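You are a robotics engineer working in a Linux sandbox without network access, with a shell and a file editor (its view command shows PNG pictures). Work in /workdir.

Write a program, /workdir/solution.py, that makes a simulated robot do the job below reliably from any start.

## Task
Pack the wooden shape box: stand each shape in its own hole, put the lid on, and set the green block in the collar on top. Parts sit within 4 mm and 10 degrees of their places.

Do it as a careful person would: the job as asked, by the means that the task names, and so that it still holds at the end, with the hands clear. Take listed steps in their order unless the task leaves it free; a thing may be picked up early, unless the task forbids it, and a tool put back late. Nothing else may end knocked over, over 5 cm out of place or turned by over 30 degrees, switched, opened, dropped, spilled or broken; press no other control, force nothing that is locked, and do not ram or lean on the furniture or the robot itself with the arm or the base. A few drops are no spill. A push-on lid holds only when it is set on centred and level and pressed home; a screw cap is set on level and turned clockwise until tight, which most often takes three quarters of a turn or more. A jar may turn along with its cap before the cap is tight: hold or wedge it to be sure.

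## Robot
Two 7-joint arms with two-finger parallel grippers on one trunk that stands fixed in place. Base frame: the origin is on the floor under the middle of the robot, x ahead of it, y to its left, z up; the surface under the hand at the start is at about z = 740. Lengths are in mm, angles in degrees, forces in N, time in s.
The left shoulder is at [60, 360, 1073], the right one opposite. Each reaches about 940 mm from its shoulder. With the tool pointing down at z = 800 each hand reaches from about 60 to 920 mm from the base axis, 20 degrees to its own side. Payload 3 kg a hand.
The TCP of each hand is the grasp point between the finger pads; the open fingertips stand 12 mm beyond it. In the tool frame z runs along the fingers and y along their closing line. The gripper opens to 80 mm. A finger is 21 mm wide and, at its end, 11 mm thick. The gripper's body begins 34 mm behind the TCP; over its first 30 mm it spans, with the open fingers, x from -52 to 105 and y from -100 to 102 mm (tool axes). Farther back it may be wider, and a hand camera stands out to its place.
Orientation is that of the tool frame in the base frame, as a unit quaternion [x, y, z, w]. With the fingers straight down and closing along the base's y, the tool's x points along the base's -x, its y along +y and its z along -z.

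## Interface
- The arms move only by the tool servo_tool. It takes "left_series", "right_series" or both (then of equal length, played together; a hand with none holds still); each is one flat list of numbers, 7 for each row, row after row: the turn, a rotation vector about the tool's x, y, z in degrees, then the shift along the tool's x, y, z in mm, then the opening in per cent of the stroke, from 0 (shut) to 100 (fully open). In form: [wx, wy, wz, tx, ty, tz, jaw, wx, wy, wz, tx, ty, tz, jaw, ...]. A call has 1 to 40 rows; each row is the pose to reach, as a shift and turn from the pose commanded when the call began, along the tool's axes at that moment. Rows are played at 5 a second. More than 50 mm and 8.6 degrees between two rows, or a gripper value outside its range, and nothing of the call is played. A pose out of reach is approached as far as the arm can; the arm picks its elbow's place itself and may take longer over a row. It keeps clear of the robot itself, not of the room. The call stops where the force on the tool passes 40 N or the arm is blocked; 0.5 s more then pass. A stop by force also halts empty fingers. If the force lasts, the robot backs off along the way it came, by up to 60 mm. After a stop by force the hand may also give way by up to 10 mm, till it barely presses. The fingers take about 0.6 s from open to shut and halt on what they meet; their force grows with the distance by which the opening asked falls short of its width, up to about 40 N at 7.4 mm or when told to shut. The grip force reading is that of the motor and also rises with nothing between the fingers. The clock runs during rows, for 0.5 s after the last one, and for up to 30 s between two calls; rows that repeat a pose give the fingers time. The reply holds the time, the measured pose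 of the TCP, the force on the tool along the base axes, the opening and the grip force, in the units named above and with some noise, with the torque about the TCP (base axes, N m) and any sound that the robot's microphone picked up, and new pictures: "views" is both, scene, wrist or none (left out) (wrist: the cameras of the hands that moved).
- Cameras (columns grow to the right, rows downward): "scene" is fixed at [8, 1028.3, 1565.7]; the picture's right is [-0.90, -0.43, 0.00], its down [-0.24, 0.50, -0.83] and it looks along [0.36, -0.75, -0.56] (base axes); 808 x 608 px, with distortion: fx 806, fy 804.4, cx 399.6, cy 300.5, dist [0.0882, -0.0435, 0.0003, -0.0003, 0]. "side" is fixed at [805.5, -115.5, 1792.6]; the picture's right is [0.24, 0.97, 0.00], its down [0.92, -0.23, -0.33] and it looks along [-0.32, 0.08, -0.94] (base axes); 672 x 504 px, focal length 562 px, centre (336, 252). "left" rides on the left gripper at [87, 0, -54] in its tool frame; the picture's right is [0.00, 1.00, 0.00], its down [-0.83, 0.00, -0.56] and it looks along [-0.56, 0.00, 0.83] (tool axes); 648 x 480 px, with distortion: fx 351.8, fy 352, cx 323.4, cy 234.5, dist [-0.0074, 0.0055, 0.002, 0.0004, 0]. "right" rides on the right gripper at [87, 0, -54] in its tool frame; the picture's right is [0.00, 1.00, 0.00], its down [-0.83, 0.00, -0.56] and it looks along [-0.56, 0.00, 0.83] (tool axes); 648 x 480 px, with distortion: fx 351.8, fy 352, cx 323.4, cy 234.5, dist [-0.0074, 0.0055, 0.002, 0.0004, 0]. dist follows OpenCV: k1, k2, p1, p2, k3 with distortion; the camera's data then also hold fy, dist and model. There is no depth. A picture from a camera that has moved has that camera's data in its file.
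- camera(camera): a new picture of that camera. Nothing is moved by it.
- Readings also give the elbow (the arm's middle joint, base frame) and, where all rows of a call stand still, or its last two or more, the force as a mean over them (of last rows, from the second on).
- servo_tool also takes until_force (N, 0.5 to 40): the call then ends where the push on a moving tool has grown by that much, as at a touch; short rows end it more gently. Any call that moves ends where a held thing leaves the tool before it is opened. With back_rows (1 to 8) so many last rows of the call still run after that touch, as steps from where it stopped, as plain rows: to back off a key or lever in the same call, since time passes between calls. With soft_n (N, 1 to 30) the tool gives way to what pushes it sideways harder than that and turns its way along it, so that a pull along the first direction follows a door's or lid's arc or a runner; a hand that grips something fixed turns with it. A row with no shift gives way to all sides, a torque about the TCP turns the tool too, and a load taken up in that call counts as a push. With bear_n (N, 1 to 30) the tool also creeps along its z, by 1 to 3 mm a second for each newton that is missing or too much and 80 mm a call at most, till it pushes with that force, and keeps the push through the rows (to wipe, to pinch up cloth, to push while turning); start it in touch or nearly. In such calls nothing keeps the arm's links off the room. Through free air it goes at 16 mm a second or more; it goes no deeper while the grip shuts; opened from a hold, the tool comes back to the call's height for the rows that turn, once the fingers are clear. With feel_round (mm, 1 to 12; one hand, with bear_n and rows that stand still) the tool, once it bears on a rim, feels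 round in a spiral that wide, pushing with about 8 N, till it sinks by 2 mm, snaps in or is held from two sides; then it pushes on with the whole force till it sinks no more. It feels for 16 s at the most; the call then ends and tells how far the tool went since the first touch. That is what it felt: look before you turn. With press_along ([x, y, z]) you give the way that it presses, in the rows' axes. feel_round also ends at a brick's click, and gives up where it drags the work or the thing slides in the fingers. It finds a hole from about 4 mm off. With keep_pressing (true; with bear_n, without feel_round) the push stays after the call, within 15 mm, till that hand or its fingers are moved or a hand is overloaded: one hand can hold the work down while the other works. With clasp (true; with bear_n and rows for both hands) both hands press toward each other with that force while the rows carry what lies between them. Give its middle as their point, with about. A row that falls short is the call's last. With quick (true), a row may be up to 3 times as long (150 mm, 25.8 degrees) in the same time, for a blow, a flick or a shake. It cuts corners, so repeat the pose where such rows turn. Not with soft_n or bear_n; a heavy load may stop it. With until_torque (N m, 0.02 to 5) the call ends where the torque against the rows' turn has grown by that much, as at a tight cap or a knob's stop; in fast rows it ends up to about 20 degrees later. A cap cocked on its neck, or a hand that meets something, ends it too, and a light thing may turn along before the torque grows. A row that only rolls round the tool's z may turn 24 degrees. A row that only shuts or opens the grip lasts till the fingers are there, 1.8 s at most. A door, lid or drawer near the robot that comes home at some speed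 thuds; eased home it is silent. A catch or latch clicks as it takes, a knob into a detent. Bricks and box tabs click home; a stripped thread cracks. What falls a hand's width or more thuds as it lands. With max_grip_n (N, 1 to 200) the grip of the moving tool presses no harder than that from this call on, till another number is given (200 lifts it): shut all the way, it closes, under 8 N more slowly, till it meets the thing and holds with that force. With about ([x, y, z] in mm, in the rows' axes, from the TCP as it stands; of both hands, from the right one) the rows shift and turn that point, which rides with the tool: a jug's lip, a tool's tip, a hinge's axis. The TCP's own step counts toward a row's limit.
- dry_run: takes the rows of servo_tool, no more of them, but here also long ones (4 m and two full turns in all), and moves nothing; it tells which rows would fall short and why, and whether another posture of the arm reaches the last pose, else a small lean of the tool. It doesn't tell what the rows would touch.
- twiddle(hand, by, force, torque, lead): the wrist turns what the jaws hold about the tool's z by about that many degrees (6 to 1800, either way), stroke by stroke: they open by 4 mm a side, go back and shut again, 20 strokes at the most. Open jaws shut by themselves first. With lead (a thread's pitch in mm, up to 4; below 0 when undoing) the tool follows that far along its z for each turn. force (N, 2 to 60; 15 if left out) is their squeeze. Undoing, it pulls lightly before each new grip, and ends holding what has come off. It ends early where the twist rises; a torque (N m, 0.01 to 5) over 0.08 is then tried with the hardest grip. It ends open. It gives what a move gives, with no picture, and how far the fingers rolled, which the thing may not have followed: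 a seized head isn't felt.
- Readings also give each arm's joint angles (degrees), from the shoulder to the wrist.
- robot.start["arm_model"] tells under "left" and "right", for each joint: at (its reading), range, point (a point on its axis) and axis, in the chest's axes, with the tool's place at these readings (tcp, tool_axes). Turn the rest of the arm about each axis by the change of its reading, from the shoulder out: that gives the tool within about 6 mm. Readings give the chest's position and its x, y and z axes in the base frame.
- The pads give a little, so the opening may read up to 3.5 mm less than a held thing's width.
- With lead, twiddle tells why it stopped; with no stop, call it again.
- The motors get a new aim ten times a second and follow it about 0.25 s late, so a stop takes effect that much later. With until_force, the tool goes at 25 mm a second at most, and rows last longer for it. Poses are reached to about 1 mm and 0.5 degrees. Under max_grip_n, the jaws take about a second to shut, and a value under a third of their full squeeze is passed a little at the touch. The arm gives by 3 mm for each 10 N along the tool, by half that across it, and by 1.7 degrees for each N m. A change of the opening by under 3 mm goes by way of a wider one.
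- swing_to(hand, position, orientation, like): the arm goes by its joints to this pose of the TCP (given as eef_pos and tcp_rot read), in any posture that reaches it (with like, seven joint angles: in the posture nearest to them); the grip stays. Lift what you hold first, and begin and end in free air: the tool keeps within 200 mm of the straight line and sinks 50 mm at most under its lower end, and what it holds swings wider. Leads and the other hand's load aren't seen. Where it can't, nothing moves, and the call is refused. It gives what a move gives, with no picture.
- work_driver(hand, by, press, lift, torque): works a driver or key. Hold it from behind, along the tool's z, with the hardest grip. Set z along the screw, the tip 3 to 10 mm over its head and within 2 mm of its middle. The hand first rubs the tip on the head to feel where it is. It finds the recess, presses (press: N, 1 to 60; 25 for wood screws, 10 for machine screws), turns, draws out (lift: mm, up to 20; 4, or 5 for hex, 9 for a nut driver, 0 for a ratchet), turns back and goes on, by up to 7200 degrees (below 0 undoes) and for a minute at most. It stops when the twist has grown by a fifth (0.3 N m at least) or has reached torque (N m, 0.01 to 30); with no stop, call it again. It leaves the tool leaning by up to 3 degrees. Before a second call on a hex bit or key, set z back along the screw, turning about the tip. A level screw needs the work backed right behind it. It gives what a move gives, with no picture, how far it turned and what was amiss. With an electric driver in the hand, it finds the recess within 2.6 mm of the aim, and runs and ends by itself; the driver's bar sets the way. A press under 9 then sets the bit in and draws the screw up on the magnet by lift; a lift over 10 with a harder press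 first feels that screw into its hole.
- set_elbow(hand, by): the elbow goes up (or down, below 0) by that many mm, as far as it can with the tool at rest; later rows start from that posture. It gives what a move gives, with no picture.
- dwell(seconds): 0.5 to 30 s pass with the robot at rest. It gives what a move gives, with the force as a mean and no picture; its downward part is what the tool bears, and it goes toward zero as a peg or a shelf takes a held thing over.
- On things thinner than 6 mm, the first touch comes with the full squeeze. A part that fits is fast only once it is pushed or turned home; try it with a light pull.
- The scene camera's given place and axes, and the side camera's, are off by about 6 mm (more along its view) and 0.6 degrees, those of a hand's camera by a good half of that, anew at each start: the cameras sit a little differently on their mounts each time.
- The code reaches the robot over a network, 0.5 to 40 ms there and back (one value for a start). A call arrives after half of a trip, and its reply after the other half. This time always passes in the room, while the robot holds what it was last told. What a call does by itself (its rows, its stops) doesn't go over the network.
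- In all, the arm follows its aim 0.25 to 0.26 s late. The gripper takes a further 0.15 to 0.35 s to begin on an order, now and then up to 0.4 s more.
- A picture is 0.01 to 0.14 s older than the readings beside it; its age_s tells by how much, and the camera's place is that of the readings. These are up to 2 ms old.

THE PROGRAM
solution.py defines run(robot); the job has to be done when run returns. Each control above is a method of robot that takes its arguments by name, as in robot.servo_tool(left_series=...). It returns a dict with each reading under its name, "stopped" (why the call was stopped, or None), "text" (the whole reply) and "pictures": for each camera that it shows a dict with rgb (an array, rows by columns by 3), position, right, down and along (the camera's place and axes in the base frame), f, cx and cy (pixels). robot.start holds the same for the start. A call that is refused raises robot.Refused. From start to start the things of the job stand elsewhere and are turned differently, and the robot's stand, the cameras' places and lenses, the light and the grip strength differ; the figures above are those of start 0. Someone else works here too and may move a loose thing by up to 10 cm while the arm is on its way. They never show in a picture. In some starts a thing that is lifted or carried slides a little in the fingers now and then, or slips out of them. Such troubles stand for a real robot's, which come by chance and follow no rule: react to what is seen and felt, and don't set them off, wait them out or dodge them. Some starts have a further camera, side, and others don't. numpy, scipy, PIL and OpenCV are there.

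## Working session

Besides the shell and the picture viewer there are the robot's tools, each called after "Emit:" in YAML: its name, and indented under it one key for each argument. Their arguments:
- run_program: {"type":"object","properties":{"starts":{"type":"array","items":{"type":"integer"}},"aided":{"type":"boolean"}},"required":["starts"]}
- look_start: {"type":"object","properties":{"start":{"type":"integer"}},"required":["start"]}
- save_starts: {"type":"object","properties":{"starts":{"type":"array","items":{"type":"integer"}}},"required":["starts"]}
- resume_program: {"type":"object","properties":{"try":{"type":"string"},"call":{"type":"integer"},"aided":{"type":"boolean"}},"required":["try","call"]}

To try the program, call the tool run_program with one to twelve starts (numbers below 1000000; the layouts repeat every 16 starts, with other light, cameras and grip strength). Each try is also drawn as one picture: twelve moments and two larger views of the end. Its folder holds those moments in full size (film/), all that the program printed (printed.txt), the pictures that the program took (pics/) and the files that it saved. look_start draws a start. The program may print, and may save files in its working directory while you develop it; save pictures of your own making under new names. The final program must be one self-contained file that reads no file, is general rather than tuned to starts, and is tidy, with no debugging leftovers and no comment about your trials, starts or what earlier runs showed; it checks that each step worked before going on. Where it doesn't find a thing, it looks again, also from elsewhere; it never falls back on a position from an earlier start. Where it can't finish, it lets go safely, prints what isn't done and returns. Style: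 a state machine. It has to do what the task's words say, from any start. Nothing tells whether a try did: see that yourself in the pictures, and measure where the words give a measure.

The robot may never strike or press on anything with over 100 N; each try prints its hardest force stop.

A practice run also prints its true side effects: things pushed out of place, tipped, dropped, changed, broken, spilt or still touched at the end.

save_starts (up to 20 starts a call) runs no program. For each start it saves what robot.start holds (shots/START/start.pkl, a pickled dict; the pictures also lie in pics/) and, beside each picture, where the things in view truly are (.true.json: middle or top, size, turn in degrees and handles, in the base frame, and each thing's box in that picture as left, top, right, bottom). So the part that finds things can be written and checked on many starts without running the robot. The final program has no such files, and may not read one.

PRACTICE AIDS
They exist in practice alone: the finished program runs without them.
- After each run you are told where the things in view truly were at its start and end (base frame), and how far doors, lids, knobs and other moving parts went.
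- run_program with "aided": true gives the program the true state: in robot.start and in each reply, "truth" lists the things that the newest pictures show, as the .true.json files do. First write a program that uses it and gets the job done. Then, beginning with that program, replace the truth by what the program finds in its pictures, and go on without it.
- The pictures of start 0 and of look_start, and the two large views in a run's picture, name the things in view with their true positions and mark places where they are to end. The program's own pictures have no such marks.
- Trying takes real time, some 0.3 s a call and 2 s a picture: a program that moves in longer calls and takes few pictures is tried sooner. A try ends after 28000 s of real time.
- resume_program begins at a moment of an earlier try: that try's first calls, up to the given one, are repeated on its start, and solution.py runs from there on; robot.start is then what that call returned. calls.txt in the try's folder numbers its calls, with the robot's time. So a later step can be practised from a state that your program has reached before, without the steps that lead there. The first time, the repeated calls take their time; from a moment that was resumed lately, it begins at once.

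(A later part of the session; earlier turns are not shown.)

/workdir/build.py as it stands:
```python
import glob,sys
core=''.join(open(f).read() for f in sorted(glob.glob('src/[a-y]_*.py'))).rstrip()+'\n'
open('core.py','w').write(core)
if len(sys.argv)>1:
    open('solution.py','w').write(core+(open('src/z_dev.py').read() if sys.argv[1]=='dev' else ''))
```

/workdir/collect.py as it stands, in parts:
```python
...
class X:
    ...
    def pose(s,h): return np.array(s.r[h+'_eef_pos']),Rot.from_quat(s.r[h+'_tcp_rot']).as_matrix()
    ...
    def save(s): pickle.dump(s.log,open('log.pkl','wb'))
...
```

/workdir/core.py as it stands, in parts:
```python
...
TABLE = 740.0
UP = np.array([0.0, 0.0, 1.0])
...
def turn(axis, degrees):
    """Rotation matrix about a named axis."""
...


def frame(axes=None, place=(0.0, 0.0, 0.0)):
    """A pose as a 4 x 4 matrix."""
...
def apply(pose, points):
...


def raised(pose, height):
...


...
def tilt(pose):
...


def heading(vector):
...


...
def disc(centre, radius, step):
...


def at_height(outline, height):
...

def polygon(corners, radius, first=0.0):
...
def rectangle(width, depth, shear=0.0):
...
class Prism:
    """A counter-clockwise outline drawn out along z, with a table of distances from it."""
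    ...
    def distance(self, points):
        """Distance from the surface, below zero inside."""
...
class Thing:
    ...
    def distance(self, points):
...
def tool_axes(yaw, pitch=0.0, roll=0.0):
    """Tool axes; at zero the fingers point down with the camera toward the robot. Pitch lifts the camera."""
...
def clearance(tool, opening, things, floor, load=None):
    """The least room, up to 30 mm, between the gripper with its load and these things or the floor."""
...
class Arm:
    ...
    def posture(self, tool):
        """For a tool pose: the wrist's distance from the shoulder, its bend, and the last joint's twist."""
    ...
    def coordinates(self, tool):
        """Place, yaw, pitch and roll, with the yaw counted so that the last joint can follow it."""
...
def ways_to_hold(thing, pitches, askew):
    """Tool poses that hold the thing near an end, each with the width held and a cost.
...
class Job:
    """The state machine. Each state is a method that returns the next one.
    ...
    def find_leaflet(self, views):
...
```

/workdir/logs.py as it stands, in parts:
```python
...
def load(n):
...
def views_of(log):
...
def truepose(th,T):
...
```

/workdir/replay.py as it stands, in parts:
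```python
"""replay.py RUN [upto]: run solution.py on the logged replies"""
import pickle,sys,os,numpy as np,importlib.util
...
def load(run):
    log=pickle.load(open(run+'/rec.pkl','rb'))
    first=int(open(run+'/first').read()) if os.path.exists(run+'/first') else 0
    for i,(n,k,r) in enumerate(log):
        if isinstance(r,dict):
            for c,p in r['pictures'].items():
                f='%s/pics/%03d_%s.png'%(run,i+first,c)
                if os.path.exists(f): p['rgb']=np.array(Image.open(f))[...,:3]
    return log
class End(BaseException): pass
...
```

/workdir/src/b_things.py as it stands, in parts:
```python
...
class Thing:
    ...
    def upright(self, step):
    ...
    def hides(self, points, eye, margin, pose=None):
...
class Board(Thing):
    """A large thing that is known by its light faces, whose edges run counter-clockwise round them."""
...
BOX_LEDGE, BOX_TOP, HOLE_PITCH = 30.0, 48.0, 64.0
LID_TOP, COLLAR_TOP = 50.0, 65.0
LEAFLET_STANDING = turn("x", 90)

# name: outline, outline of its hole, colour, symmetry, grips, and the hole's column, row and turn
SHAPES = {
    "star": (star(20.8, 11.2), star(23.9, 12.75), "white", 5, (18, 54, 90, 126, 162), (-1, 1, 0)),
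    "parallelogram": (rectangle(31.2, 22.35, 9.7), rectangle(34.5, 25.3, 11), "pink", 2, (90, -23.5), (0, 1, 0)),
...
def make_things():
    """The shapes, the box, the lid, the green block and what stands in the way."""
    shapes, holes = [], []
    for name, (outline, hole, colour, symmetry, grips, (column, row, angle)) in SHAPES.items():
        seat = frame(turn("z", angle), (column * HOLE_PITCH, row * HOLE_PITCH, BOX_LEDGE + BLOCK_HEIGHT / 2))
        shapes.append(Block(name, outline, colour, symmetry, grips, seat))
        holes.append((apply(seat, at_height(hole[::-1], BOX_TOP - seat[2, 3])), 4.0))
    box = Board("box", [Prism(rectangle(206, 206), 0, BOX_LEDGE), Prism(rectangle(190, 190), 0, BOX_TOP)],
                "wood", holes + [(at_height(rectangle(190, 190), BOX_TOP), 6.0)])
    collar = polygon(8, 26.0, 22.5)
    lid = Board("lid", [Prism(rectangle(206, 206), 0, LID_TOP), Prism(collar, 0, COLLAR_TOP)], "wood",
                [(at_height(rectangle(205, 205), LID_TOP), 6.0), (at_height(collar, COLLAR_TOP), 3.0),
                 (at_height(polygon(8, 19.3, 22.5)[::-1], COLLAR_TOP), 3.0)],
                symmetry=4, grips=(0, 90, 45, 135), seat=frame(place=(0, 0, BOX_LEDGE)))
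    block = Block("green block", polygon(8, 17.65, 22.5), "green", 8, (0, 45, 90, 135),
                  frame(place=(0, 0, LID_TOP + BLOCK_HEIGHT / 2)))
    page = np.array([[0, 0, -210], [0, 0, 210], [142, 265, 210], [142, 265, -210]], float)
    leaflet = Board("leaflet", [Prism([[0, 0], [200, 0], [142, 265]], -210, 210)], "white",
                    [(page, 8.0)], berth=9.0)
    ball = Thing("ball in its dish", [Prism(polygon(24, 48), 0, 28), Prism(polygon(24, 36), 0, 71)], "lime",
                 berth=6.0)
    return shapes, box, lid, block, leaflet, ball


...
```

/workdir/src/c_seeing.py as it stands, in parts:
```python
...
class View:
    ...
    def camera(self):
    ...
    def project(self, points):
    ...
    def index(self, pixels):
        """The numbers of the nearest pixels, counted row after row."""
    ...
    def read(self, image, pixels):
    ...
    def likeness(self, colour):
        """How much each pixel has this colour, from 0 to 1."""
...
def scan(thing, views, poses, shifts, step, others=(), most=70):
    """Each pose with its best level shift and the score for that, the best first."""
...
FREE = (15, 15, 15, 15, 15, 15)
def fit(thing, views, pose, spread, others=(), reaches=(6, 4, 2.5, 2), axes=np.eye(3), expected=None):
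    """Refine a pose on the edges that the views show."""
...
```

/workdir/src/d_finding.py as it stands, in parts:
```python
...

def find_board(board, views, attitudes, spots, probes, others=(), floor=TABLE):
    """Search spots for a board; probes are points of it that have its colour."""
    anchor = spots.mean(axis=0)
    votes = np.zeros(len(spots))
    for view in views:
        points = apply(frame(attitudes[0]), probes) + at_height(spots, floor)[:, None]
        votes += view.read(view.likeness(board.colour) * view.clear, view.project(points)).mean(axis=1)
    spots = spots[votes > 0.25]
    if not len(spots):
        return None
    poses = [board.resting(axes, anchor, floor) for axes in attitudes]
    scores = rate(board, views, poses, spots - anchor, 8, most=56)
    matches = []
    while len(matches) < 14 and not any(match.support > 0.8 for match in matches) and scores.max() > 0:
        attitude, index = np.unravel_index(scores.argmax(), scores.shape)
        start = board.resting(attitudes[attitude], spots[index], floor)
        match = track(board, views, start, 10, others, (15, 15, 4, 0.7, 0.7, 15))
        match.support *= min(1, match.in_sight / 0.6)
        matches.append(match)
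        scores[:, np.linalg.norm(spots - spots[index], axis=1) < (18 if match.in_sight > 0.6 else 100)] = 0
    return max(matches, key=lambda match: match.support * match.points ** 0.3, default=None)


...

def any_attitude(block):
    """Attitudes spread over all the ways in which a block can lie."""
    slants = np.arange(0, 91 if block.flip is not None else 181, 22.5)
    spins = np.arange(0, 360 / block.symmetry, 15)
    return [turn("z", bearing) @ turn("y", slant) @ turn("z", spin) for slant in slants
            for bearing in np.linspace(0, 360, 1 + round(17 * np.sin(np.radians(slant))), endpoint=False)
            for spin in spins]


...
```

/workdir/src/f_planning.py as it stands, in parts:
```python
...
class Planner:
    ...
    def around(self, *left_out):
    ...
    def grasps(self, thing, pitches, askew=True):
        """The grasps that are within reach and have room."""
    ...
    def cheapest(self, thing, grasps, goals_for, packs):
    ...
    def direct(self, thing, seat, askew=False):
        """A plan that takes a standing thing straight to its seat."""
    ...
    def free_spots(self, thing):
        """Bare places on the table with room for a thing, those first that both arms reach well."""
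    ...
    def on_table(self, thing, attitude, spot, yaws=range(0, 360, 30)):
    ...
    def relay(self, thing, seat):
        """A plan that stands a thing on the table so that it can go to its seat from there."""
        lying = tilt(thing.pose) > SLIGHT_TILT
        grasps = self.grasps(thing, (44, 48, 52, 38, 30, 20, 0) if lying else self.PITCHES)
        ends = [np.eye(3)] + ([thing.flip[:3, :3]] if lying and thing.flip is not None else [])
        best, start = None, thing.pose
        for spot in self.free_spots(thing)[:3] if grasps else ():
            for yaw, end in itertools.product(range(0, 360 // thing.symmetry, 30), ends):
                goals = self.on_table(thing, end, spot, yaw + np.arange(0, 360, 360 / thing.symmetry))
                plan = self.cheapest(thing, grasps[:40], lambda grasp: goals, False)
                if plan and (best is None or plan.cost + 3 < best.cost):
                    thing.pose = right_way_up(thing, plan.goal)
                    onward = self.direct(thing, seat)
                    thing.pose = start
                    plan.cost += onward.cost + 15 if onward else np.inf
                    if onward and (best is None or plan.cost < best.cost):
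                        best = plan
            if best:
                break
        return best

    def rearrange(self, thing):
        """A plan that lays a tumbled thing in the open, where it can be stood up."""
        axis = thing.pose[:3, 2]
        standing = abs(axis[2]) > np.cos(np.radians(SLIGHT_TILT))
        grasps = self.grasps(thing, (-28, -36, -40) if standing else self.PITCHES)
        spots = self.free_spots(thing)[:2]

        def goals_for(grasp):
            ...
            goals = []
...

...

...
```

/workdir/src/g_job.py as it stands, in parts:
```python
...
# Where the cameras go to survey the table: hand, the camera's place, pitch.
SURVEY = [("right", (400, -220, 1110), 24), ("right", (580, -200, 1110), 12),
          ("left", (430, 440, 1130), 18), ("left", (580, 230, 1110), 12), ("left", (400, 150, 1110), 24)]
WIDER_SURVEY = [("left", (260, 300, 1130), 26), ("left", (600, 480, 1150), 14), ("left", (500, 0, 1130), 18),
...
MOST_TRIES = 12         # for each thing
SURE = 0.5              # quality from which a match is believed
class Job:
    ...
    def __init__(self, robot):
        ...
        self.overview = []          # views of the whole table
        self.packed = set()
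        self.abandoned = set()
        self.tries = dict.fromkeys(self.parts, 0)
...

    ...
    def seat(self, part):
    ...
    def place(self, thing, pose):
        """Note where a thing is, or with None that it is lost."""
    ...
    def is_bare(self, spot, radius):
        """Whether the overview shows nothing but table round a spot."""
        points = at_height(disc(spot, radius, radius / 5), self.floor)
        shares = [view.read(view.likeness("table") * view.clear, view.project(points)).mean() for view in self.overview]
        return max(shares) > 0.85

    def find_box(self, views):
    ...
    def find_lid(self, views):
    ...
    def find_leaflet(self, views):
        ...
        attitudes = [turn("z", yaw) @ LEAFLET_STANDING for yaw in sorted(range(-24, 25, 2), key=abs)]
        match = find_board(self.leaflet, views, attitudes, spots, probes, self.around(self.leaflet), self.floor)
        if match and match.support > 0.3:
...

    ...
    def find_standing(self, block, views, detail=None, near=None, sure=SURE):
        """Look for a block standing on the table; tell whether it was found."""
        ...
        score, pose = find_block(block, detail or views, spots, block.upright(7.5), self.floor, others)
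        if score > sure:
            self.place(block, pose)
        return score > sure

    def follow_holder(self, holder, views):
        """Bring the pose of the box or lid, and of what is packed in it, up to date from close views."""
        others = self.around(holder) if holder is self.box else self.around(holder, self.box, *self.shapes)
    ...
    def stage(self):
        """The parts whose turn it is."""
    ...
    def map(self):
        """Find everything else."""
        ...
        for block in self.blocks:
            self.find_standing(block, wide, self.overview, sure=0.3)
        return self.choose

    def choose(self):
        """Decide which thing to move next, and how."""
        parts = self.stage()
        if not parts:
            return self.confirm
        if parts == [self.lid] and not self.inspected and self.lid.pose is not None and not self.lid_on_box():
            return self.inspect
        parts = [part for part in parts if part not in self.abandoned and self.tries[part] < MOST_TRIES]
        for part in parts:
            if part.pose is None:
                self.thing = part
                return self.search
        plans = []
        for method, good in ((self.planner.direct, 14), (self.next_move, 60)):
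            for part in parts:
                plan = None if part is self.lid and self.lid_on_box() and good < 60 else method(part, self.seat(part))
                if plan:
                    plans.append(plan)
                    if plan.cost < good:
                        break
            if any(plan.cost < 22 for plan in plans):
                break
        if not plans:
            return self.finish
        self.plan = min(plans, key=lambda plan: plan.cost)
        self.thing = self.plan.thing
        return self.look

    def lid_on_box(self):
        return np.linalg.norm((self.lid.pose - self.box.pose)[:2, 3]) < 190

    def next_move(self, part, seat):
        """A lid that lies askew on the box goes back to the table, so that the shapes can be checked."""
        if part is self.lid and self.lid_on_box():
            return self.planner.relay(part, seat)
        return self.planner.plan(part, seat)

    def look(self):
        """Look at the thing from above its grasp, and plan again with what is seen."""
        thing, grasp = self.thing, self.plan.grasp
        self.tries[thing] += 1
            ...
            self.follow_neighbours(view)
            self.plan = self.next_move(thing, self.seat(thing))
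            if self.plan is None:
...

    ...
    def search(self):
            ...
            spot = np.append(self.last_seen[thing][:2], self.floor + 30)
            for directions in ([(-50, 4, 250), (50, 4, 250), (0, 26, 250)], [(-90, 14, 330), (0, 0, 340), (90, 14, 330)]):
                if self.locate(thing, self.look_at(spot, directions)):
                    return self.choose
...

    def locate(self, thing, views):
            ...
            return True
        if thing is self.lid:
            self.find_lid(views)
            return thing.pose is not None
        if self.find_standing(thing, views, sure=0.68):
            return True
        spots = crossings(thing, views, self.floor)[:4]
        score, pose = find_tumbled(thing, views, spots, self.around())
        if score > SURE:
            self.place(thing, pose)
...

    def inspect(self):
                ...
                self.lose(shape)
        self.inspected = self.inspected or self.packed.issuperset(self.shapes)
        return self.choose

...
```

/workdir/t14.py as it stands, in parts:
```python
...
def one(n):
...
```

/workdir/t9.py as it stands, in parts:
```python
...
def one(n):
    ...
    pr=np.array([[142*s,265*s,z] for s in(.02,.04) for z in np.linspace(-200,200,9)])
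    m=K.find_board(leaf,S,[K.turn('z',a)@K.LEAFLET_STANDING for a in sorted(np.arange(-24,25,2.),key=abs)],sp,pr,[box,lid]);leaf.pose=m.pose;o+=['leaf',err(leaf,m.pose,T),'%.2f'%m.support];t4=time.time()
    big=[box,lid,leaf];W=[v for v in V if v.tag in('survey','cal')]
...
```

```bash
cd /workdir; cat t14.py; python3 - <<'EOF'
from logs import *
from PIL import Image
log,T=load(26)
for k,t in T.items(): print(k,t['centre'],t.get('size'),t['yaw'])
eyes,V=views_of(log)
print([(v.tag,v.hand) for v in V])
ims=[v.raw for v in V if v.tag=='survey']
ims.append(cv2.resize(log[0][1]['pictures']['scene']['rgb'],(648,480)))
ims=ims[:5]+ims[-1:]
Image.fromarray(np.vstack([np.hstack(ims[i:i+2]) for i in (0,2,4)])).save('v/a.png')
EOF
```

```text
from logs import *
import time,sys
from multiprocessing import Pool
def one(n):
    log,T=load(n)
    class R: start=log[0][1]
    j=K.Job(R);P=j.planner;P.bare=lambda s,r:True
    for t in j.parts+[j.box,j.leaflet]: t.pose=truepose(t,T)
    if 'tennis ball' in T: j.ball.pose=K.frame(place=(*T['tennis ball']['centre'][:2],740))
    for a in j.arms.values(): a.pose=a.rest
    j.inspected=True;o=[str(n)];t0=time.time();prev=None
    for _ in range(20):
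        s=j.choose()
        if s.__name__!='look': break
        p=j.plan;a=p.grasp.arm;hold=K.inverse(p.grasp.tool)@p.thing.pose
        if prev and prev is not a: prev.pose=prev.rest
        prev=a;x=''
        try:
            a.width=a.opening=48;c=P.route(a,K.raised(p.grasp.tool,85));a.pose=c[-1];x+='d'*(len(c)>3)
            c=P.route(a,K.raised(p.goal,58)@K.inverse(hold),p.thing,hold);x+='D'*(len(c)>3)
        except K.Trouble: x+='NOROUTE'
        a.pose=K.raised(p.goal@K.inverse(hold),80)
        pit=a.coordinates(p.grasp.tool)[4]
        o.append('%s%s%s:%.0f%s'%(p.thing.name[:2],a.side[0].upper(),'' if p.packs else '>T',p.cost,('/%.0f'%pit if abs(pit)>1 else '')+x))
        j.place(p.thing,p.goal)
        if p.packs: j.packed.add(p.thing)
    return ' '.join(o)+' '+s.__name__+' %.0fs'%(time.time()-t0)
if __name__=='__main__':
    with Pool(2) as p:
        for s in p.imap(one,[int(a) for a in sys.argv[1:]] or range(17,33)): print(s)
square shape [736.0, 39.0, 760.0] [28.0, 28.0, 40.0] -116.0
oval shape [520.0, 4.0, 760.0] [31.0, 45.0, 40.0] 43.0
hexagon shape [618.0, -162.0, 760.0] [38.0, 33.0, 40.0] -38.0
rectangle shape [403.0, 10.0, 760.0] [24.0, 38.0, 40.0] -124.0
diamond shape [873.0, -17.0, 760.0] [49.0, 40.0, 40.0] 37.0
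star shape [311.0, -57.0, 760.0] [41.0, 39.0, 40.0] -120.0
parallelogram shape [634.0, -39.0, 760.0] [42.0, 23.0, 40.0] 179.0
clover shape [723.0, -256.0, 760.0] [36.0, 36.0, 40.0] 130.0
shape box lid [459.0, 491.0, 772.0] [206.0, 206.0, 65.0] -113.0
top block [805.0, -96.0, 760.0] [33.0, 33.0, 40.0] -63.0
shape box [595.0, 175.0, 764.0] [206.0, 206.0, 48.0] -90.0
tennis ball [837.0, -278.0, 777.0] [66.0, 66.0, 66.0] 86.0
battery pack [710.0, -330.0, 749.0] [50.0, 32.0, 19.0] -84.0
odds dish [837.0, -278.0, 753.0] [90.0, 88.0, 27.0] 86.0
rumble motor [695.0, -405.0, 751.0] [20.0, 20.0, 22.0] -90.0
brass thumb nut [750.0, -405.0, 748.0] [26.0, 26.0, 16.0] -90.0
face plate [565.0, -415.0, 748.0] [260.0, 160.0, 17.0] -89.0
console case [598.0, -715.0, 761.0] [260.0, 185.0, 43.0] -90.0
joystick module [700.0, -520.0, 758.0] [28.0, 28.0, 36.0] -78.0
shape set leaflet [902.0, 246.0, 873.0] [420.0, 193.0, 265.0] -92.0
[('survey', 'left'), ('survey', 'left'), ('survey', 'left'), ('cal', 'left'), ('cal', 'left'), ('cal', 'left'), ('cal', 'left'), ('look shape box lid', 'left'), ('survey', 'right'), ('survey', 'right'), ('cal', 'right'), ('cal', 'right'), ('cal', 'right'), ('cal', 'right'), ('look square shape', 'right'), ('look oval shape', 'right'), ('look hexagon shape', 'right'), ('look rectangle shape', 'right'), ('look diamond shape', 'right'), ('look star shape', 'right'), ('look parallelogram shape', 'right'), ('look clover shape', 'right'), ('look top block', 'right')]
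```

View /workdir/v/a.png

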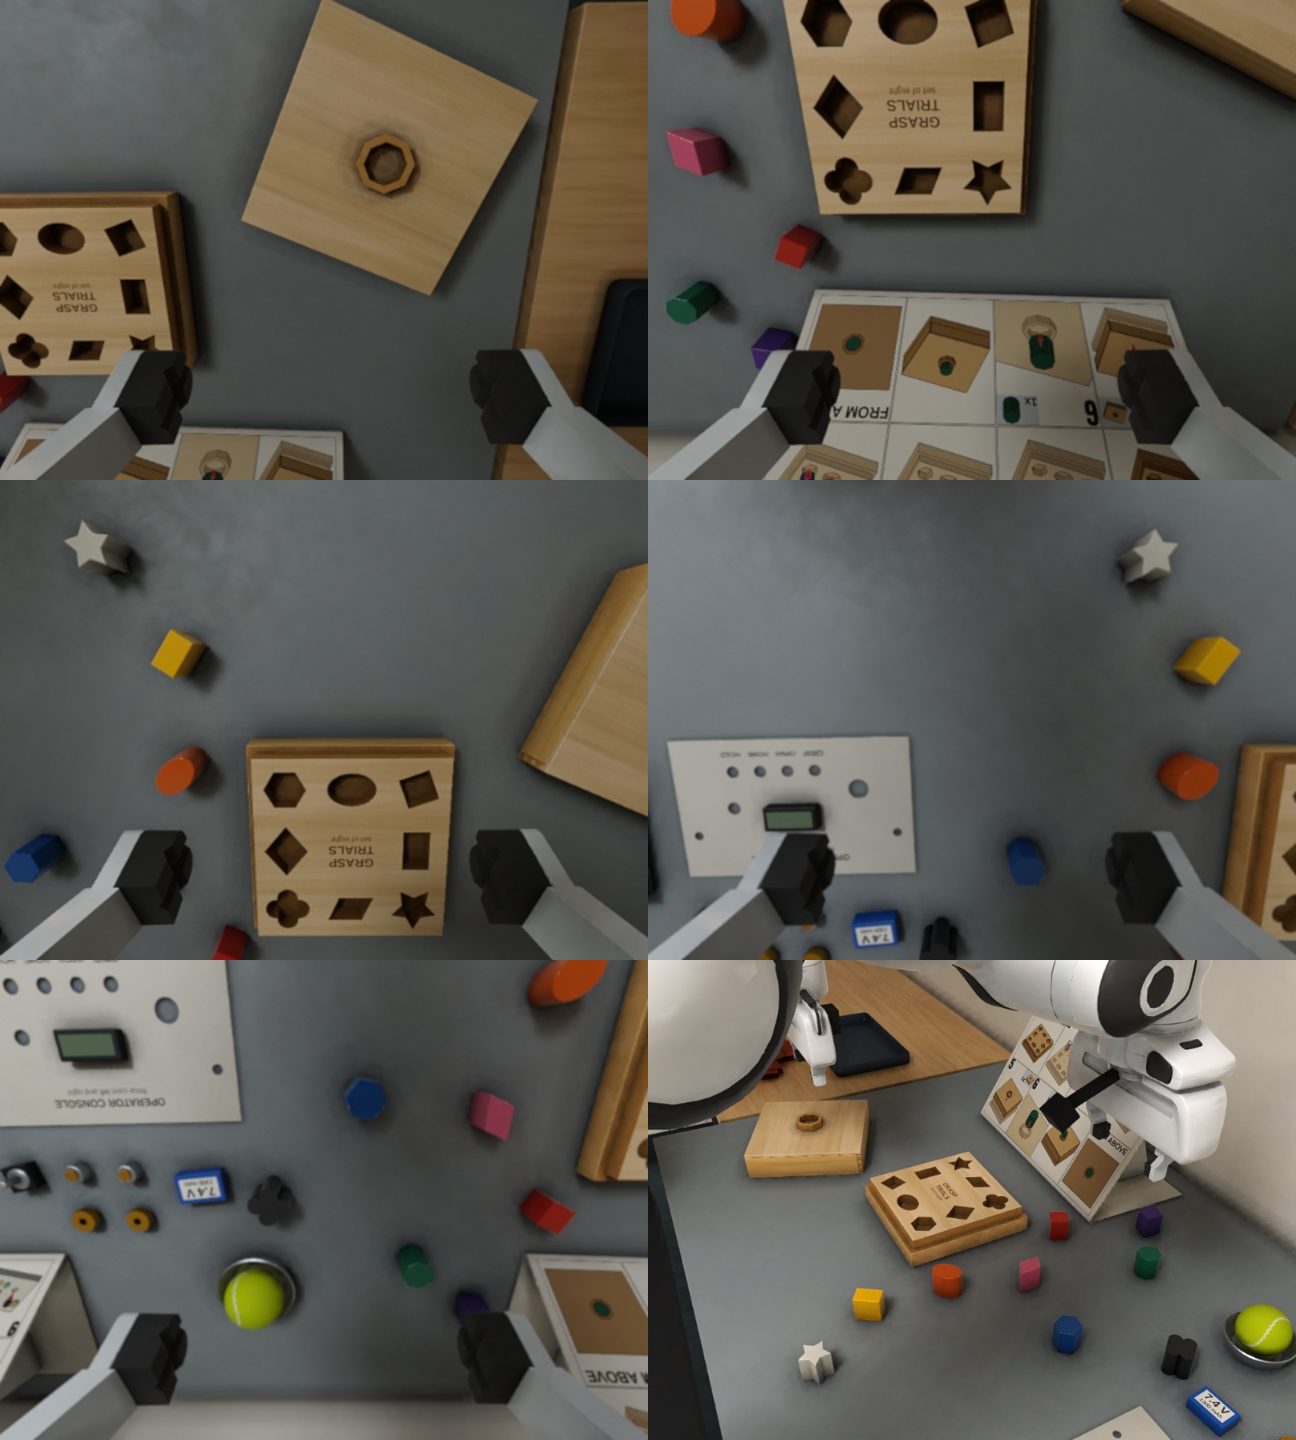

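```bash
cd /workdir; cat > t17.py <<'EOF'
from logs import *
log,T=load(26)
class R: start=log[0][1]
j=K.Job(R);P=j.planner
for t in j.parts+[j.box,j.leaflet]: t.pose=truepose(t,T)
d=[s for s in j.shapes if s.name=='diamond'][0]
others=[j.leaflet,j.box]
for side in('right','left'):
  a=j.arms[side]
  for yaw in list(range(-60,100,15))+list(range(120,280,15)):
    o=[]
    for p in (20,28,36,44,52,60,70):
        out=np.cos(np.radians(yaw-K.heading(d.pose[:3,3]-a.shoulder)))
        tool=K.frame(K.tool_axes(yaw,-p if out>0 else p),d.pose[:3,3]+[0,0,15+p/12])
        s,b,t=a.posture(tool)
        r=K.clearance(tool,50,others,736)
        o.append('%3.0f %4.0f %4.0f r%3.0f%s'%(s,b,t-a.twist_middle,r,'*' if s<714 and b>-30 and abs(t-a.twist_middle)<160 and r>-3 else ' '))
    print(side,'%4d'%yaw,' | '.join(o))
eyes,V=views_of(log);cal=pickle.load(open('cal.pkl','rb'))
for h in eyes: eyes[h].mount=cal[26,h][0]
tr=K.track
def track(th,*a,**k):
    m=tr(th,*a,**k);print(m.pose[:3,3],K.heading(m.pose[:,0]),m.support,m.points,m.in_sight);return m
K.track=track
print(j.leaflet.pose[:3,3])
j.find_leaflet([v for v in V if v.tag=='survey'])
EOF
OMP_NUM_THREADS=1 python3 t17.py
```

```text
right  -60 795   70 -133 r-53  | 796   69 -134 r-58  | 798   69 -136 r-65  | 801   70 -137 r-67  | 806   71 -137 r-71  | 812   72 -137 r-74  | 822   77 -137 r-73 
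right  -45 779   63 -118 r-60  | 773   60 -121 r-61  | 770   57 -123 r-65  | 768   54 -126 r-66  | 768   50 -128 r-68  | 770   45 -130 r-68  | 776   36 -132 r-68 
right  -30 764   58 -103 r-59  | 754   52 -106 r-59  | 746   46 -110 r-60  | 741   40 -113 r-61  | 737   32 -117 r-59  | 737   24 -121 r-59  | 739    9 -126 r-60 
right  -15 753   53  -88 r-55  | 739   45  -91 r-55  | 729   37  -94 r-53  | 721   29  -99 r-49  | 717   15 -104 r-46  | 715    4 -109 r-43  | 716   -9 -117 r-44 
right    0 745   50  -71 r-39  | 730   40  -73 r-34  | 718   28  -77 r-30  | 711   13  -80 r-26  | 707    2  -86 r-23  | 707   -8  -92 r-21  | 711  -19 -103 r-35 
right   15 741   48  -54 r-21  | 725   38  -55 r-19  | 713   21  -56 r-15  | 707    8  -58 r-12  | 706   -3  -60 r -8  | 710  -12  -64 r-16  | 721  -16  -72 r-35 
right   30 741   48  -37 r-10  | 725   38  -36 r -6  | 713   21  -35 r -2* | 707    7  -33 r  2* | 706   -3  -31 r -2* | 710  -12  -28 r-16  | 721  -16  -20 r-35 
right   45 745   50  -20 r  4  | 729   40  -17 r  8  | 718   27  -14 r  9  | 710   13  -11 r  9* | 707    1   -5 r -2* | 707   -9    1 r-16  | 711  -20   12 r-35 
right   60 753   53   -3 r  5  | 739   45   -0 r 13  | 728   37    4 r 15  | 721   28    8 r 11  | 716   14   13 r -2  | 714    3   19 r-16  | 716  -10   27 r-35 
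right   75 764   57   13 r  6  | 753   52   16 r 14  | 745   46   19 r 22  | 739   39   23 r 11  | 736   32   26 r -2  | 735   23   30 r-16  | 738    9   35 r-35 
right   90 778   63   28 r  8  | 772   60   30 r 16  | 768   57   33 r 25  | 766   53   35 r 11  | 766   49   37 r -2  | 768   44   39 r-16  | 774   35   41 r-35 
right  120 795   70   47 r-53  | 796   69   46 r-58  | 798   69   44 r-65  | 801   70   43 r-67  | 806   71   43 r-71  | 812   72   43 r-74  | 822   77   43 r-73 
right  135 779   63   62 r-60  | 773   60   59 r-61  | 770   57   57 r-65  | 768   54   54 r-66  | 768   50   52 r-68  | 770   45   50 r-68  | 776   36   48 r-68 
right  150 764   58   77 r-59  | 754   52   74 r-59  | 746   46   70 r-60  | 741   40   67 r-61  | 737   32   63 r-59  | 737   24   59 r-59  | 739    9   54 r-60 
right  165 753   53   92 r-55  | 739   45   89 r-55  | 729   37   86 r-53  | 721   29   81 r-49  | 717   15   76 r-46  | 715    4   71 r-43  | 716   -9   63 r-44 
right  180 745   50  109 r-39  | 730   40  107 r-34  | 718   28  103 r-30  | 711   13  100 r-26  | 707    2   94 r-23  | 707   -8   88 r-21  | 711  -19   77 r-22 
right  195 741   48  126 r-21  | 725   38  125 r-19  | 713   21  124 r-15  | 707    8  122 r-12  | 706   -3  120 r -8  | 710  -12  116 r -6  | 721  -16  108 r -8 
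right  210 741   48  143 r-12  | 725   38  144 r -6  | 713   21  145 r -2* | 707    7  147 r  2* | 706   -3  149 r  5* | 710  -12  152 r  5* | 721  -16  160 r  6 
right  225 745   50  160 r-25  | 729   40  163 r-13  | 718   27  166 r -2  | 710   13  169 r  8  | 707    1  175 r  9  | 707   -9 -179 r  9  | 711  -20 -168 r  9 
right  240 753   53  177 r-31  | 739   45  180 r-19  | 728   37 -176 r -6  | 721   28 -172 r  6  | 716   14 -167 r 15  | 714    3 -161 r 15  | 716  -10 -153 r  9 
right  255 764   57 -167 r-29  | 753   52 -164 r-16  | 745   46 -161 r -6  | 739   39 -157 r  8  | 736   32 -154 r 22  | 735   23 -150 r 18  | 738    9 -145 r  9 
right  270 778   63 -152 r-28  | 772   60 -150 r-19  | 768   57 -147 r -4  | 766   53 -145 r  9  | 766   49 -143 r 23  | 768   44 -141 r 18  | 774   35 -139 r  9 
left  -60 765   52    5 r-53  | 751   44    2 r-58  | 740   36   -1 r-65  | 732   27   -6 r-67  | 728   18  -11 r-71  | 726    8  -17 r-74  | 727   -5  -25 r-73 
left  -45 758   49   22 r-60  | 742   40   20 r-61  | 730   30   17 r-65  | 723   21   13 r-66  | 720   11    9 r-68  | 721    0    2 r-68  | 725  -12   -9 r-68 
left  -30 755   48   39 r-59  | 738   38   38 r-59  | 726   28   38 r-60  | 720   17   37 r-61  | 719    5   35 r-59  | 723   -3   32 r-59  | 736  -16   26 r-60 
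left  -15 755   48   56 r-55  | 739   38   57 r-55  | 727   28   59 r-53  | 720   18   61 r-49  | 719    6   64 r-46  | 722   -3   69 r-43  | 732  -15   78 r-44 
left    0 760   50   73 r-39  | 744   41   76 r-34  | 733   32   79 r-30  | 725   22   83 r-26  | 721   13   88 r-23  | 721    2   95 r-21  | 724  -10  106 r-35 
left   15 768   54   90 r-21  | 755   46   93 r-19  | 744   38   96 r-15  | 737   30  101 r-12  | 732   21  106 r -8  | 731   11  111 r-16  | 732   -2  119 r-35 
left   30 780   59  105 r-10  | 770   53  108 r -6  | 763   48  111 r -2  | 757   42  115 r  2  | 755   35  119 r -2  | 754   26  122 r-16  | 757   12  126 r-35 
left   45 795   64  120 r  4  | 790   62  122 r  8  | 787   59  125 r  9  | 786   56  127 r  9  | 786   53  129 r -2  | 789   49  131 r-16  | 795   41  132 r-35 
left   60 811   70  134 r  5  | 813   71  136 r 13  | 816   71  137 r 15  | 820   72  138 r 11  | 825   73  138 r -2  | 832   76  138 r-16  | 842   82  138 r-35 
left   75 806   69  140 r-43  | 805   68  138 r-49  | 806   67  137 r-56  | 809   67  135 r-65  | 812   67  135 r-69  | 818   67  134 r-71  | 826   70  134 r-73 
left   90 790   62  154 r-45  | 783   59  152 r-52  | 779   55  149 r-63  | 776   51  147 r-70  | 775   47  144 r-73  | 777   41  142 r-75  | 782   30  139 r-74 
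left  120 765   52 -175 r-53  | 751   44 -178 r-58  | 740   36  179 r-65  | 732   27  174 r-67  | 728   18  169 r-71  | 726    8  163 r-74  | 727   -5  155 r-73 
left  135 758   49 -158 r-60  | 742   40 -160 r-61  | 730   30 -163 r-65  | 723   21 -167 r-66  | 720   11 -171 r-68  | 721    0 -178 r-68  | 725  -12  171 r-68 
left  150 755   48 -141 r-59  | 738   38 -142 r-59  | 726   28 -142 r-60  | 720   17 -143 r-61  | 719    5 -145 r-59  | 723   -3 -148 r-59  | 736  -16 -154 r-60 
left  165 755   48 -124 r-55  | 739   38 -123 r-55  | 727   28 -121 r-53  | 720   18 -119 r-49  | 719    6 -116 r-46  | 722   -3 -111 r-43  | 732  -15 -102 r-44 
left  180 760   50 -107 r-39  | 744   41 -104 r-34  | 733   32 -101 r-30  | 725   22  -97 r-26  | 721   13  -92 r-23  | 721    2  -85 r-21  | 724  -10  -74 r-22 
left  195 768   54  -90 r-21  | 755   46  -87 r-19  | 744   38  -84 r-15  | 737   30  -79 r-12  | 732   21  -74 r -8  | 731   11  -69 r -6  | 732   -2  -61 r -8 
left  210 780   59  -75 r-12  | 770   53  -72 r -6  | 763   48  -69 r -2  | 757   42  -65 r  2  | 755   35  -61 r  5  | 754   26  -58 r  5  | 757   12  -54 r  6 
left  225 795   64  -60 r-25  | 790   62  -58 r-13  | 787   59  -55 r -2  | 786   56  -53 r  8  | 786   53  -51 r  9  | 789   49  -49 r  9  | 795   41  -48 r  9 
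left  240 811   70  -46 r-31  | 813   71  -44 r-19  | 816   71  -43 r -6  | 820   72  -42 r  6  | 825   73  -42 r 15  | 832   76  -42 r 15  | 842   82  -42 r  9 
left  255 806   69  -40 r-72  | 805   68  -42 r-71  | 806   67  -43 r-72  | 809   67  -45 r-65  | 812   67  -45 r-69  | 818   67  -46 r-71  | 826   70  -46 r-73 
left  270 790   62  -26 r-60  | 783   59  -28 r-60  | 779   55  -31 r-63  | 776   51  -33 r-70  | 775   47  -36 r-73  | 777   41  -38 r-75  | 782   30  -41 r-74 
[807.06 249.32 740.  ]
[809.87 252.59 740.17] -1.4715805283686587 0.8130081300813008 123 0.3611111111111111
[813.01 354.89 740.86] -2.0522015234061963 0.5874125874125874 143 0.4777777777777778
[807.43 140.94 738.19] -1.2788709043997493 0.4583333333333333 168 0.5166666666666667
[ 814.53 -139.12  740.5 ] -25.356342278898556 0.014925373134328358 67 0.2611111111111111
[ 835.32 -245.4   739.43] -6.459578462685095 0.07317073170731707 82 0.38333333333333336
[816.38 462.83 741.62] -1.7406966948556828 0.65 120 0.37777777777777777
[875.56 -19.28 740.25] -21.1498975334384 0.12087912087912088 91 0.2833333333333333
[999.73 121.41 739.99] 22.74813668891132 0.10526315789473684 76 0.3055555555555556
[ 763.72 -402.54  742.38] 15.490459613232783 0.07368421052631578 95 0.4166666666666667
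[780.5    9.48 739.23] 24.316661971182867 0.034013605442176874 147 0.39444444444444443
[724.45 230.56 738.13] -0.36023360948405964 0.041176470588235294 170 0.4888888888888889
[ 700.19 -296.94  740.69] 23.68489736283546 0.05660377358490566 159 0.5611111111111111
[ 862.02 -361.56  739.97] 18.252049106913965 0.015873015873015872 63 0.35
[ 708.69 -168.74  744.67] 10.584701872153223 0.08333333333333333 168 0.4166666666666667
```

```bash
cd /workdir; python3 - <<'EOF'
s=open('src/d_finding.py').read()
s=s.replace('''def find_board(board, views, attitudes, spots, probes, others=(), floor=TABLE):
    """Search spots for a board; probes are points of it that have its colour."""''','''def find_board(board, views, attitudes, spots, probes, others=(), floor=TABLE, in_sight=0.6):
    """Search spots for a board, of which a view should show so much; probes are points of it that have its colour."""''')
s=s.replace("match.support *= min(1, match.in_sight / 0.6)","match.support *= min(1, match.in_sight / in_sight)").replace("(18 if match.in_sight > 0.6 else 100)","(18 if match.in_sight > in_sight else 100)")
open('src/d_finding.py','w').write(s)
s=open('src/f_planning.py').read()
s=s.replace("(44, 48, 52, 38, 30, 20, 0) if lying else self.PITCHES)","(44, 48, 52, 38, 30, 20, 0) if lying else self.PITCHES + (44, -43, 52))")
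open('src/f_planning.py','w').write(s)
s=open('src/g_job.py').read()
s=s.replace("self.around(self.leaflet), self.floor)","self.around(self.leaflet), self.floor, 0.25)")
s=s.replace('''("right", (580, -200, 1110), 12),
''','''("right", (580, -200, 1110), 12), ("right", (600, 0, 1110), 12),
''')
s=s.replace('''        if score > sure:
            self.place(block, pose)
        return score > sure
''','''        if score > sure:
            self.place(block, pose)
        elif score > 0.2:
            self.last_seen.setdefault(block, pose[:3, 3])
        return score > sure
''')
s=s.replace("self.find_standing(block, wide, self.overview, sure=0.3)","self.find_standing(block, wide, self.overview, sure=0.45)")
s=s.replace('''        parts = [part for part in parts if part not in self.abandoned and self.tries[part] < MOST_TRIES]
        for part in parts:
            if part.pose is None:
                self.thing = part
                return self.search
''','''        for part in self.parts:
            if part.pose is None and part not in self.abandoned and self.tries[part] < MOST_TRIES:
                self.thing = part
                return self.search
        parts = [part for part in parts if part.pose is not None and self.tries[part] < MOST_TRIES]
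''')
open('src/g_job.py','w').write(s)
s=open('t9.py').read()
s=s.replace("sp,pr,[box,lid])","sp,pr,[box,lid],740,.25)")
open('t9.py','w').write(s)
s=open('replay.py').read()
a=s.index("    first=");b=s.index("    return log")
s=s[:a]+'''    import glob
    fs=sorted(f for f in glob.glob(run+'/pics/*.png') if not f.split('/')[-1].startswith('000'))
    for i,(n,k,r) in enumerate(log):
        if isinstance(r,dict):
            for c,p in r['pictures'].items():
                f=fs.pop(0) if i else run+'/pics/000_%s.png'%c
                assert c in f.split('/')[-1]
                p['rgb']=np.array(Image.open(f))[...,:3]
'''+s[b:]
open('replay.py','w').write(s)
EOF
python3 build.py dev; OMP_NUM_THREADS=1 python3 t14.py 26 17 21 27
```

```text
26 stL:4d paL:2 clR:3 reL:4 sqL:2 ovL:3 heL:2 finish 4s
17 paL:12/-10 clR:3 reL:7 diR:3 sqL:5 ovL:3 heR:3 stR:24/-20 liL:1 grR:4 confirm 8s
21 clR:3 stR:13/-10 reR:2 diR:2 sqR:1 ovR:3 heR:2 paL:22/20 liL:2 grR:2 confirm 4s
27 stR:2 paR:4 clR:3 reR:3 diR:2 sqR:6 heR:2 ovR:16 liL:2 grR:3 confirm 5s
```

```bash
cd /workdir; cat > t18.py <<'EOF'
from logs import *
log,T=load(26)
class R: start=log[0][1]
j=K.Job(R);P=j.planner;P.bare=lambda s,r:True
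for t in j.parts+[j.box,j.leaflet]: t.pose=truepose(t,T)
d=[s for s in j.shapes if s.name=='diamond'][0]
a=j.arms['right']
for tool,w,c in K.ways_to_hold(d,(-43,44,52),True):
    s=a.posture(tool)
    if s[0]<716: print(a.coordinates(tool),np.array(s),np.array(a.posture(K.raised(tool,85))),'w %.0f'%w,'self %.1f'%d.distance(K.apply(tool,K.HAND_SKIN)).min(),[(t.name[:3],round(K.clearance(tool,w+13,[t],736),1)) for t in P.around(d) if K.clearance(tool,w+13,[t],0)<10])
EOF
OMP_NUM_THREADS=1 python3 t18.py
```

```text
[873.   -17.   778.48  -2.2  -43.    -0.  ] [712.37  16.05 -37.84] [694.48  16.37 -37.84] w 31 self 20.8 [('lea', np.float64(-29.4))]
[873.   -17.   778.57 177.8   44.     0.  ] [711.65  14.47 141.58] [693.39  14.86 141.58] w 31 self 20.7 [('lea', np.float64(-28.6))]
[873.   -17.   779.23 177.8   52.     0.  ] [708.05   3.   136.33] [686.84   3.32 136.33] w 31 self 19.6 [('lea', np.float64(-25.3))]
[873.   -17.   778.48  37.   -43.     0.  ] [708.26  10.66  22.4 ] [689.27  11.52  22.4 ] w 40 self 17.3 [('gre', np.float64(-10.4)), ('lea', np.float64(5.3))]
[873.   -17.   778.57 217.    44.     0.  ] [707.68   9.14 202.81] [688.27   9.99 202.81] w 40 self 17.0 [('lea', np.float64(5.3))]
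[873.   -17.   779.23 217.    52.     0.  ] [705.72  -1.87 206.8 ] [682.99  -1.55 206.8 ] w 40 self 15.1 [('gre', np.float64(1.2)), ('lea', np.float64(5.6))]
[873.   -17.   778.48  52.   -43.     0.  ] [714.8   19.21  43.01] [697.4   18.95  43.01] w 38 self 18.8 [('gre', np.float64(-8.6))]
[873.   -17.   778.57 232.    44.     0.  ] [714.05  17.57 223.6 ] [696.3   17.45 223.6 ] w 38 self 18.6 [('lea', np.float64(6.6))]
[ 873.    -17.    779.23 -128.     52.      0.  ] [ 710.02    5.83 -131.06] [ 689.44    5.94 -131.06] w 38 self 16.8 [('gre', np.float64(1.3))]
[873.   -17.   778.57 202.    44.     0.  ] [706.26   6.9  178.55] [686.22   7.81 178.55] w 38 self 18.6 [('lea', np.float64(-5.8))]
[873.   -17.   779.23 202.    52.     0.  ] [705.65  -3.82 178.26] [681.99  -3.72 178.26] w 38 self 16.8 [('lea', np.float64(-2.6))]
[873.   -17.   778.48  22.   -43.     0.  ] [706.73   8.39  -1.42] [687.14   9.35  -1.42] w 38 self 18.8 [('lea', np.float64(-5.8))]
```

```bash
cd /workdir; python3 - <<'EOF'
s=open('src/b_things.py').read()
s=s.replace('''    collar = polygon(8, 26.0, 22.5)
    lid = Board("lid", [Prism(rectangle(206, 206), 0, LID_TOP), Prism(collar, 0, COLLAR_TOP)], "wood",
                [(at_height(rectangle(205, 205), LID_TOP), 6.0), (at_height(collar, COLLAR_TOP), 3.0),
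                 (at_height(polygon(8, 19.3, 22.5)[::-1], COLLAR_TOP), 3.0)],
                symmetry=4, grips=(0, 90, 45, 135), seat=frame(place=(0, 0, BOX_LEDGE)))
''','''    lid = Board("lid", [Prism(rectangle(206, 206), 0, LID_TOP), *COLLAR.prisms], "wood",
                [(at_height(rectangle(205, 205), LID_TOP), 6.0), *COLLAR_FACES],
                symmetry=4, grips=(0, 90, 45, 135), seat=frame(place=(0, 0, BOX_LEDGE)))
''')
s=s.replace('''LEAFLET_STANDING = turn("x", 90)
''','''LEAFLET_STANDING = turn("x", 90)
COLLAR_FACES = [(at_height(polygon(8, 26.0, 22.5), COLLAR_TOP), 3.0),
                (at_height(polygon(8, 19.3, 22.5)[::-1], COLLAR_TOP), 3.0)]
COLLAR = Board("collar", [Prism(polygon(8, 26.0, 22.5), 0, COLLAR_TOP)], "wood", COLLAR_FACES, symmetry=8)
''')
open('src/b_things.py','w').write(s)

s=open('src/d_finding.py').read()
s=s.replace('''def any_attitude(block):
    """Attitudes spread over all the ways in which a block can lie."""
''','''def find_slanting(lid, views, spot, floor):
    """The best match of the lid near a spot, at any height and slant: first its collar, then the rest."""
    poses = [frame(axes, (*spot[:2], floor + height)) for axes in COLLAR.upright(15) for height in range(0, 81, 8)]
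    collars, best = [], None
    for _, pose in scan(COLLAR, views, poses, disc(np.zeros(2), 170, 3), 3, most=32):
        collar = apply(pose, COLLAR_TOP * UP)
        if len(collars) < 3 and all(np.linalg.norm(collar - known) > 20 for known in collars):
            collars.append(collar)
    slants = [turn("z", bearing) @ turn("y", slant) @ turn("z", -bearing) for slant in range(0, 31, 5)
              for bearing in np.linspace(0, 360, 1 + slant, endpoint=False)]
    for collar in collars:
        poses = [frame(slant @ axes, collar - COLLAR_TOP * slant[:, 2]) for slant in slants for axes in lid.upright(4)]
        for _, pose in scan(lid, views, poses, np.zeros((1, 2)), 8, most=60)[:5]:
            match = fit(lid, views, pose, FREE, reaches=(12, 8, 6, 4, 2.5, 2))
            if best is None or match.support > best.support:
                best = match
        if best.support > 0.7:
            break
    return best


def any_attitude(block):
    """Attitudes spread over all the ways in which a block can lie."""
''')
open('src/d_finding.py','w').write(s)

s=open('src/f_planning.py').read()
s=s.replace('''    def rearrange(self, thing):''','''    def shift(self, thing):
        """A plan that takes a standing thing to a free place well away from where it is."""
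        goals = [goal for spot in self.free_spots(thing) if np.linalg.norm(spot - thing.pose[:2, 3]) > 150
                 for goal in self.on_table(thing, np.eye(3), spot)]
        return self.cheapest(thing, self.grasps(thing, self.PITCHES)[:40], lambda grasp: goals, False)

    def is_in_the_way(self, other, thing, seat):
        """Whether there would be a plan for a thing without the other one."""
        pose, other.pose = other.pose, None
        plan = self.plan(thing, seat)
        other.pose = pose
        return plan is not None

    def rearrange(self, thing):''')
open('src/f_planning.py','w').write(s)

s=open('src/g_job.py').read()
a=s.index('    def choose(self):');b=s.index('    def look(self):')
s=s[:a]+'''    def choose(self):
        """Decide which thing to move next, and how."""
        due = self.stage()
        if not due:
            return self.confirm
        for part in self.parts:
            if part.pose is None and part not in self.abandoned and self.tries[part] < MOST_TRIES:
                self.thing = part
                return self.search
        due = [part for part in due if part.pose is not None and self.tries[part] < MOST_TRIES]
        if due == [self.lid] and not self.inspected and not self.lid_on_box():
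            return self.inspect
        self.plan = self.easiest_move(due) or self.clearing_move(due)
        if self.plan is None:
            return self.finish
        self.thing = self.plan.thing
        return self.look

    def lid_on_box(self):
        return self.lid.pose is not None and (self.lid.pose[2, 3] > self.floor + 6 or tilt(self.lid.pose) > 4)

    def next_move(self, part):
        """A plan for a part. One whose turn has not come, or a lid askew on the box, goes to the table."""
        if part is self.lid and self.lid_on_box():
            return self.planner.relay(part, self.seat(part))
        if part not in self.stage():
            return self.planner.shift(part)
        return self.planner.plan(part, self.seat(part))

    def easiest_move(self, parts):
        for part in parts:
            plan = part in self.blocks and self.planner.direct(part, self.seat(part))
            if plan and plan.cost < 14:
                return plan
        return min(filter(None, map(self.next_move, parts)), key=lambda plan: plan.cost, default=None)

    def clearing_move(self, parts):
        """A plan that takes the green block or the lid out of the way of one of these parts."""
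        for other, part in itertools.product((self.block, self.lid), parts):
            if (other is not part and other not in self.packed and other.pose is not None
                    and self.tries[other] < MOST_TRIES / 2 and self.planner.is_in_the_way(other, part, self.seat(part))):
                return self.next_move(other)
        return None

'''+s[b:]
s=s.replace("self.plan = self.next_move(thing, self.seat(thing))","self.plan = self.next_move(thing)")
s=s.replace('''        shares = [view.read(view.likeness("table") * view.clear, view.project(points)).mean() for view in self.overview]
        return max(shares) > 0.85
''','''        bare = np.zeros(len(points), bool)
        for view in self.overview[:len(SURVEY)]:
            pixels = view.project(points)
            parts = [part.hides(points, view.camera[:3, 3], 8, pose) for part, pose in self.mapped.items()]
            bare |= view.read(view.clear, pixels) & np.any([view.read(view.likeness("table"), pixels) > 0.5, *parts], axis=0)
        return bare.mean() > 0.96
''')
s=s.replace('"""Whether the overview shows nothing but table round a spot."""','"""Whether the overview shows nothing round a spot but table and known parts."""')
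s=s.replace('''        self.packed = set()
''','''        self.mapped = {}            # the parts' poses in those views
        self.packed = set()
''')
s=s.replace('''sure=0.45)
        return self.choose''','''sure=0.45)
        self.mapped = {part: part.pose for part in self.parts if part.pose is not None}
        return self.choose''')
s=s.replace('''        if thing is self.lid:
            self.find_lid(views)
            return thing.pose is not None
''','''        if thing is self.lid:
            self.find_lid(views)
            if thing.pose is None and thing in self.last_seen:
                match = find_slanting(thing, views, self.last_seen[thing], self.floor)
                if match.support > SURE and match.in_sight > 0.5:
                    self.place(thing, match.pose)
            return thing.pose is not None
''')
s=s.replace('''            for directions in ([(-50, 4, 250), (50, 4, 250), (0, 26, 250)], [(-90, 14, 330), (0, 0, 340), (90, 14, 330)]):
''','''            near, far = [(-50, 4, 250), (50, 4, 250), (0, 26, 250)], [(-90, 14, 330), (0, 0, 340), (90, 14, 330)]
            for directions in ([(-50, 10, 370), (50, 10, 370), (0, 26, 370)] if thing is self.lid else near, far):
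''')
s=s.replace("        self.inspected = self.inspected or self.packed.issuperset(self.shapes)\n","")
open('src/g_job.py','w').write(s)
EOF
python3 build.py dev; OMP_NUM_THREADS=1 python3 t14.py
```

```text
17 paL:12/-10 clR:3 reL:7 diR:3 sqL:5 ovL:3 heR:3 stR:24/-20 liL:1 grR:4 confirm 7s
18 stL:3 paL:3 clL:3 reL:2 diL:2 sqL:2 ovL:3 heR:3 liL:2 grR:5 confirm 4s
19 stL:4 paL:5 clR:2 reL:4 diL:2 sqL:2 ovL:3 heR:4 liL:2 grR:3 confirm 4s
20 paL:5 clL:2 diR:3 sqR:2 ovR:2 heR:2 reL:18 stR:33/-20D liL:1 grR:3 confirm 15s
21 clR:3 stR:13/-10 reR:2 diR:2 sqR:1 ovR:3 heR:2 paL:22/20 liL:2 grR:2 confirm 5s
22 stR:1 paR:4D clR:2 reR:2 sqR:3 ovR:3 heR:2 diR:17/-20 liL:2 grL:2 confirm 4s
23 stR:11/-10 paR:3 clR:1 reR:2 diR:2 sqR:3 ovR:2 heR:2 liL:2 grR:2 confirm 4s
24 stR:4 paR:3 clR:2 reR:2 diR:3 sqR:3 ovL:3 heL:2 liL:2 grR:3 confirm 3s
25 stR:12/-10 paR:3 clR:2 reR:1 diR:3 sqR:3 ovR:2 heR:3 liL:1 grL:2 confirm 4s
26 stL:4d paL:2 clR:3 reL:4 sqL:2 ovL:3 heL:2 grR>T:11/-10 diR>T:76/-43 diR:1 liL:1 grL:1 confirm 10s
27 stR:2 paR:4 clR:3 reR:3 diR:2 sqR:6 heR:2 ovR:16 liL:2 grR:3 confirm 5s
28 stR:2 paR:2 clR:1 reR:2 diR:2 sqR:1 ovL:6 heR:2 liL:2 grR:3 confirm 4s
29 stL:4 paL:4 clL:2 reL:1 diL:3 sqL:2 ovL:2 heR:3 liL:2 grL:3 confirm 4s
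30 stL:3 clL:3 reR:12/-10 diR:2 sqR:2 ovR:3 heR:2 paR:15/-10 liL:2 grR:4 confirm 6s
31 stL:12 paL:3 clL:2 reL:2 diL:2 sqR:4 ovR:2 heR:1 liL:2 grR:24/-20 confirm 5s
32 stR:3 paR:3 clR:2 reR:2 diR:2 sqR:2 ovR:2 heL:5 liL:2 grR:2 confirm 4s
```

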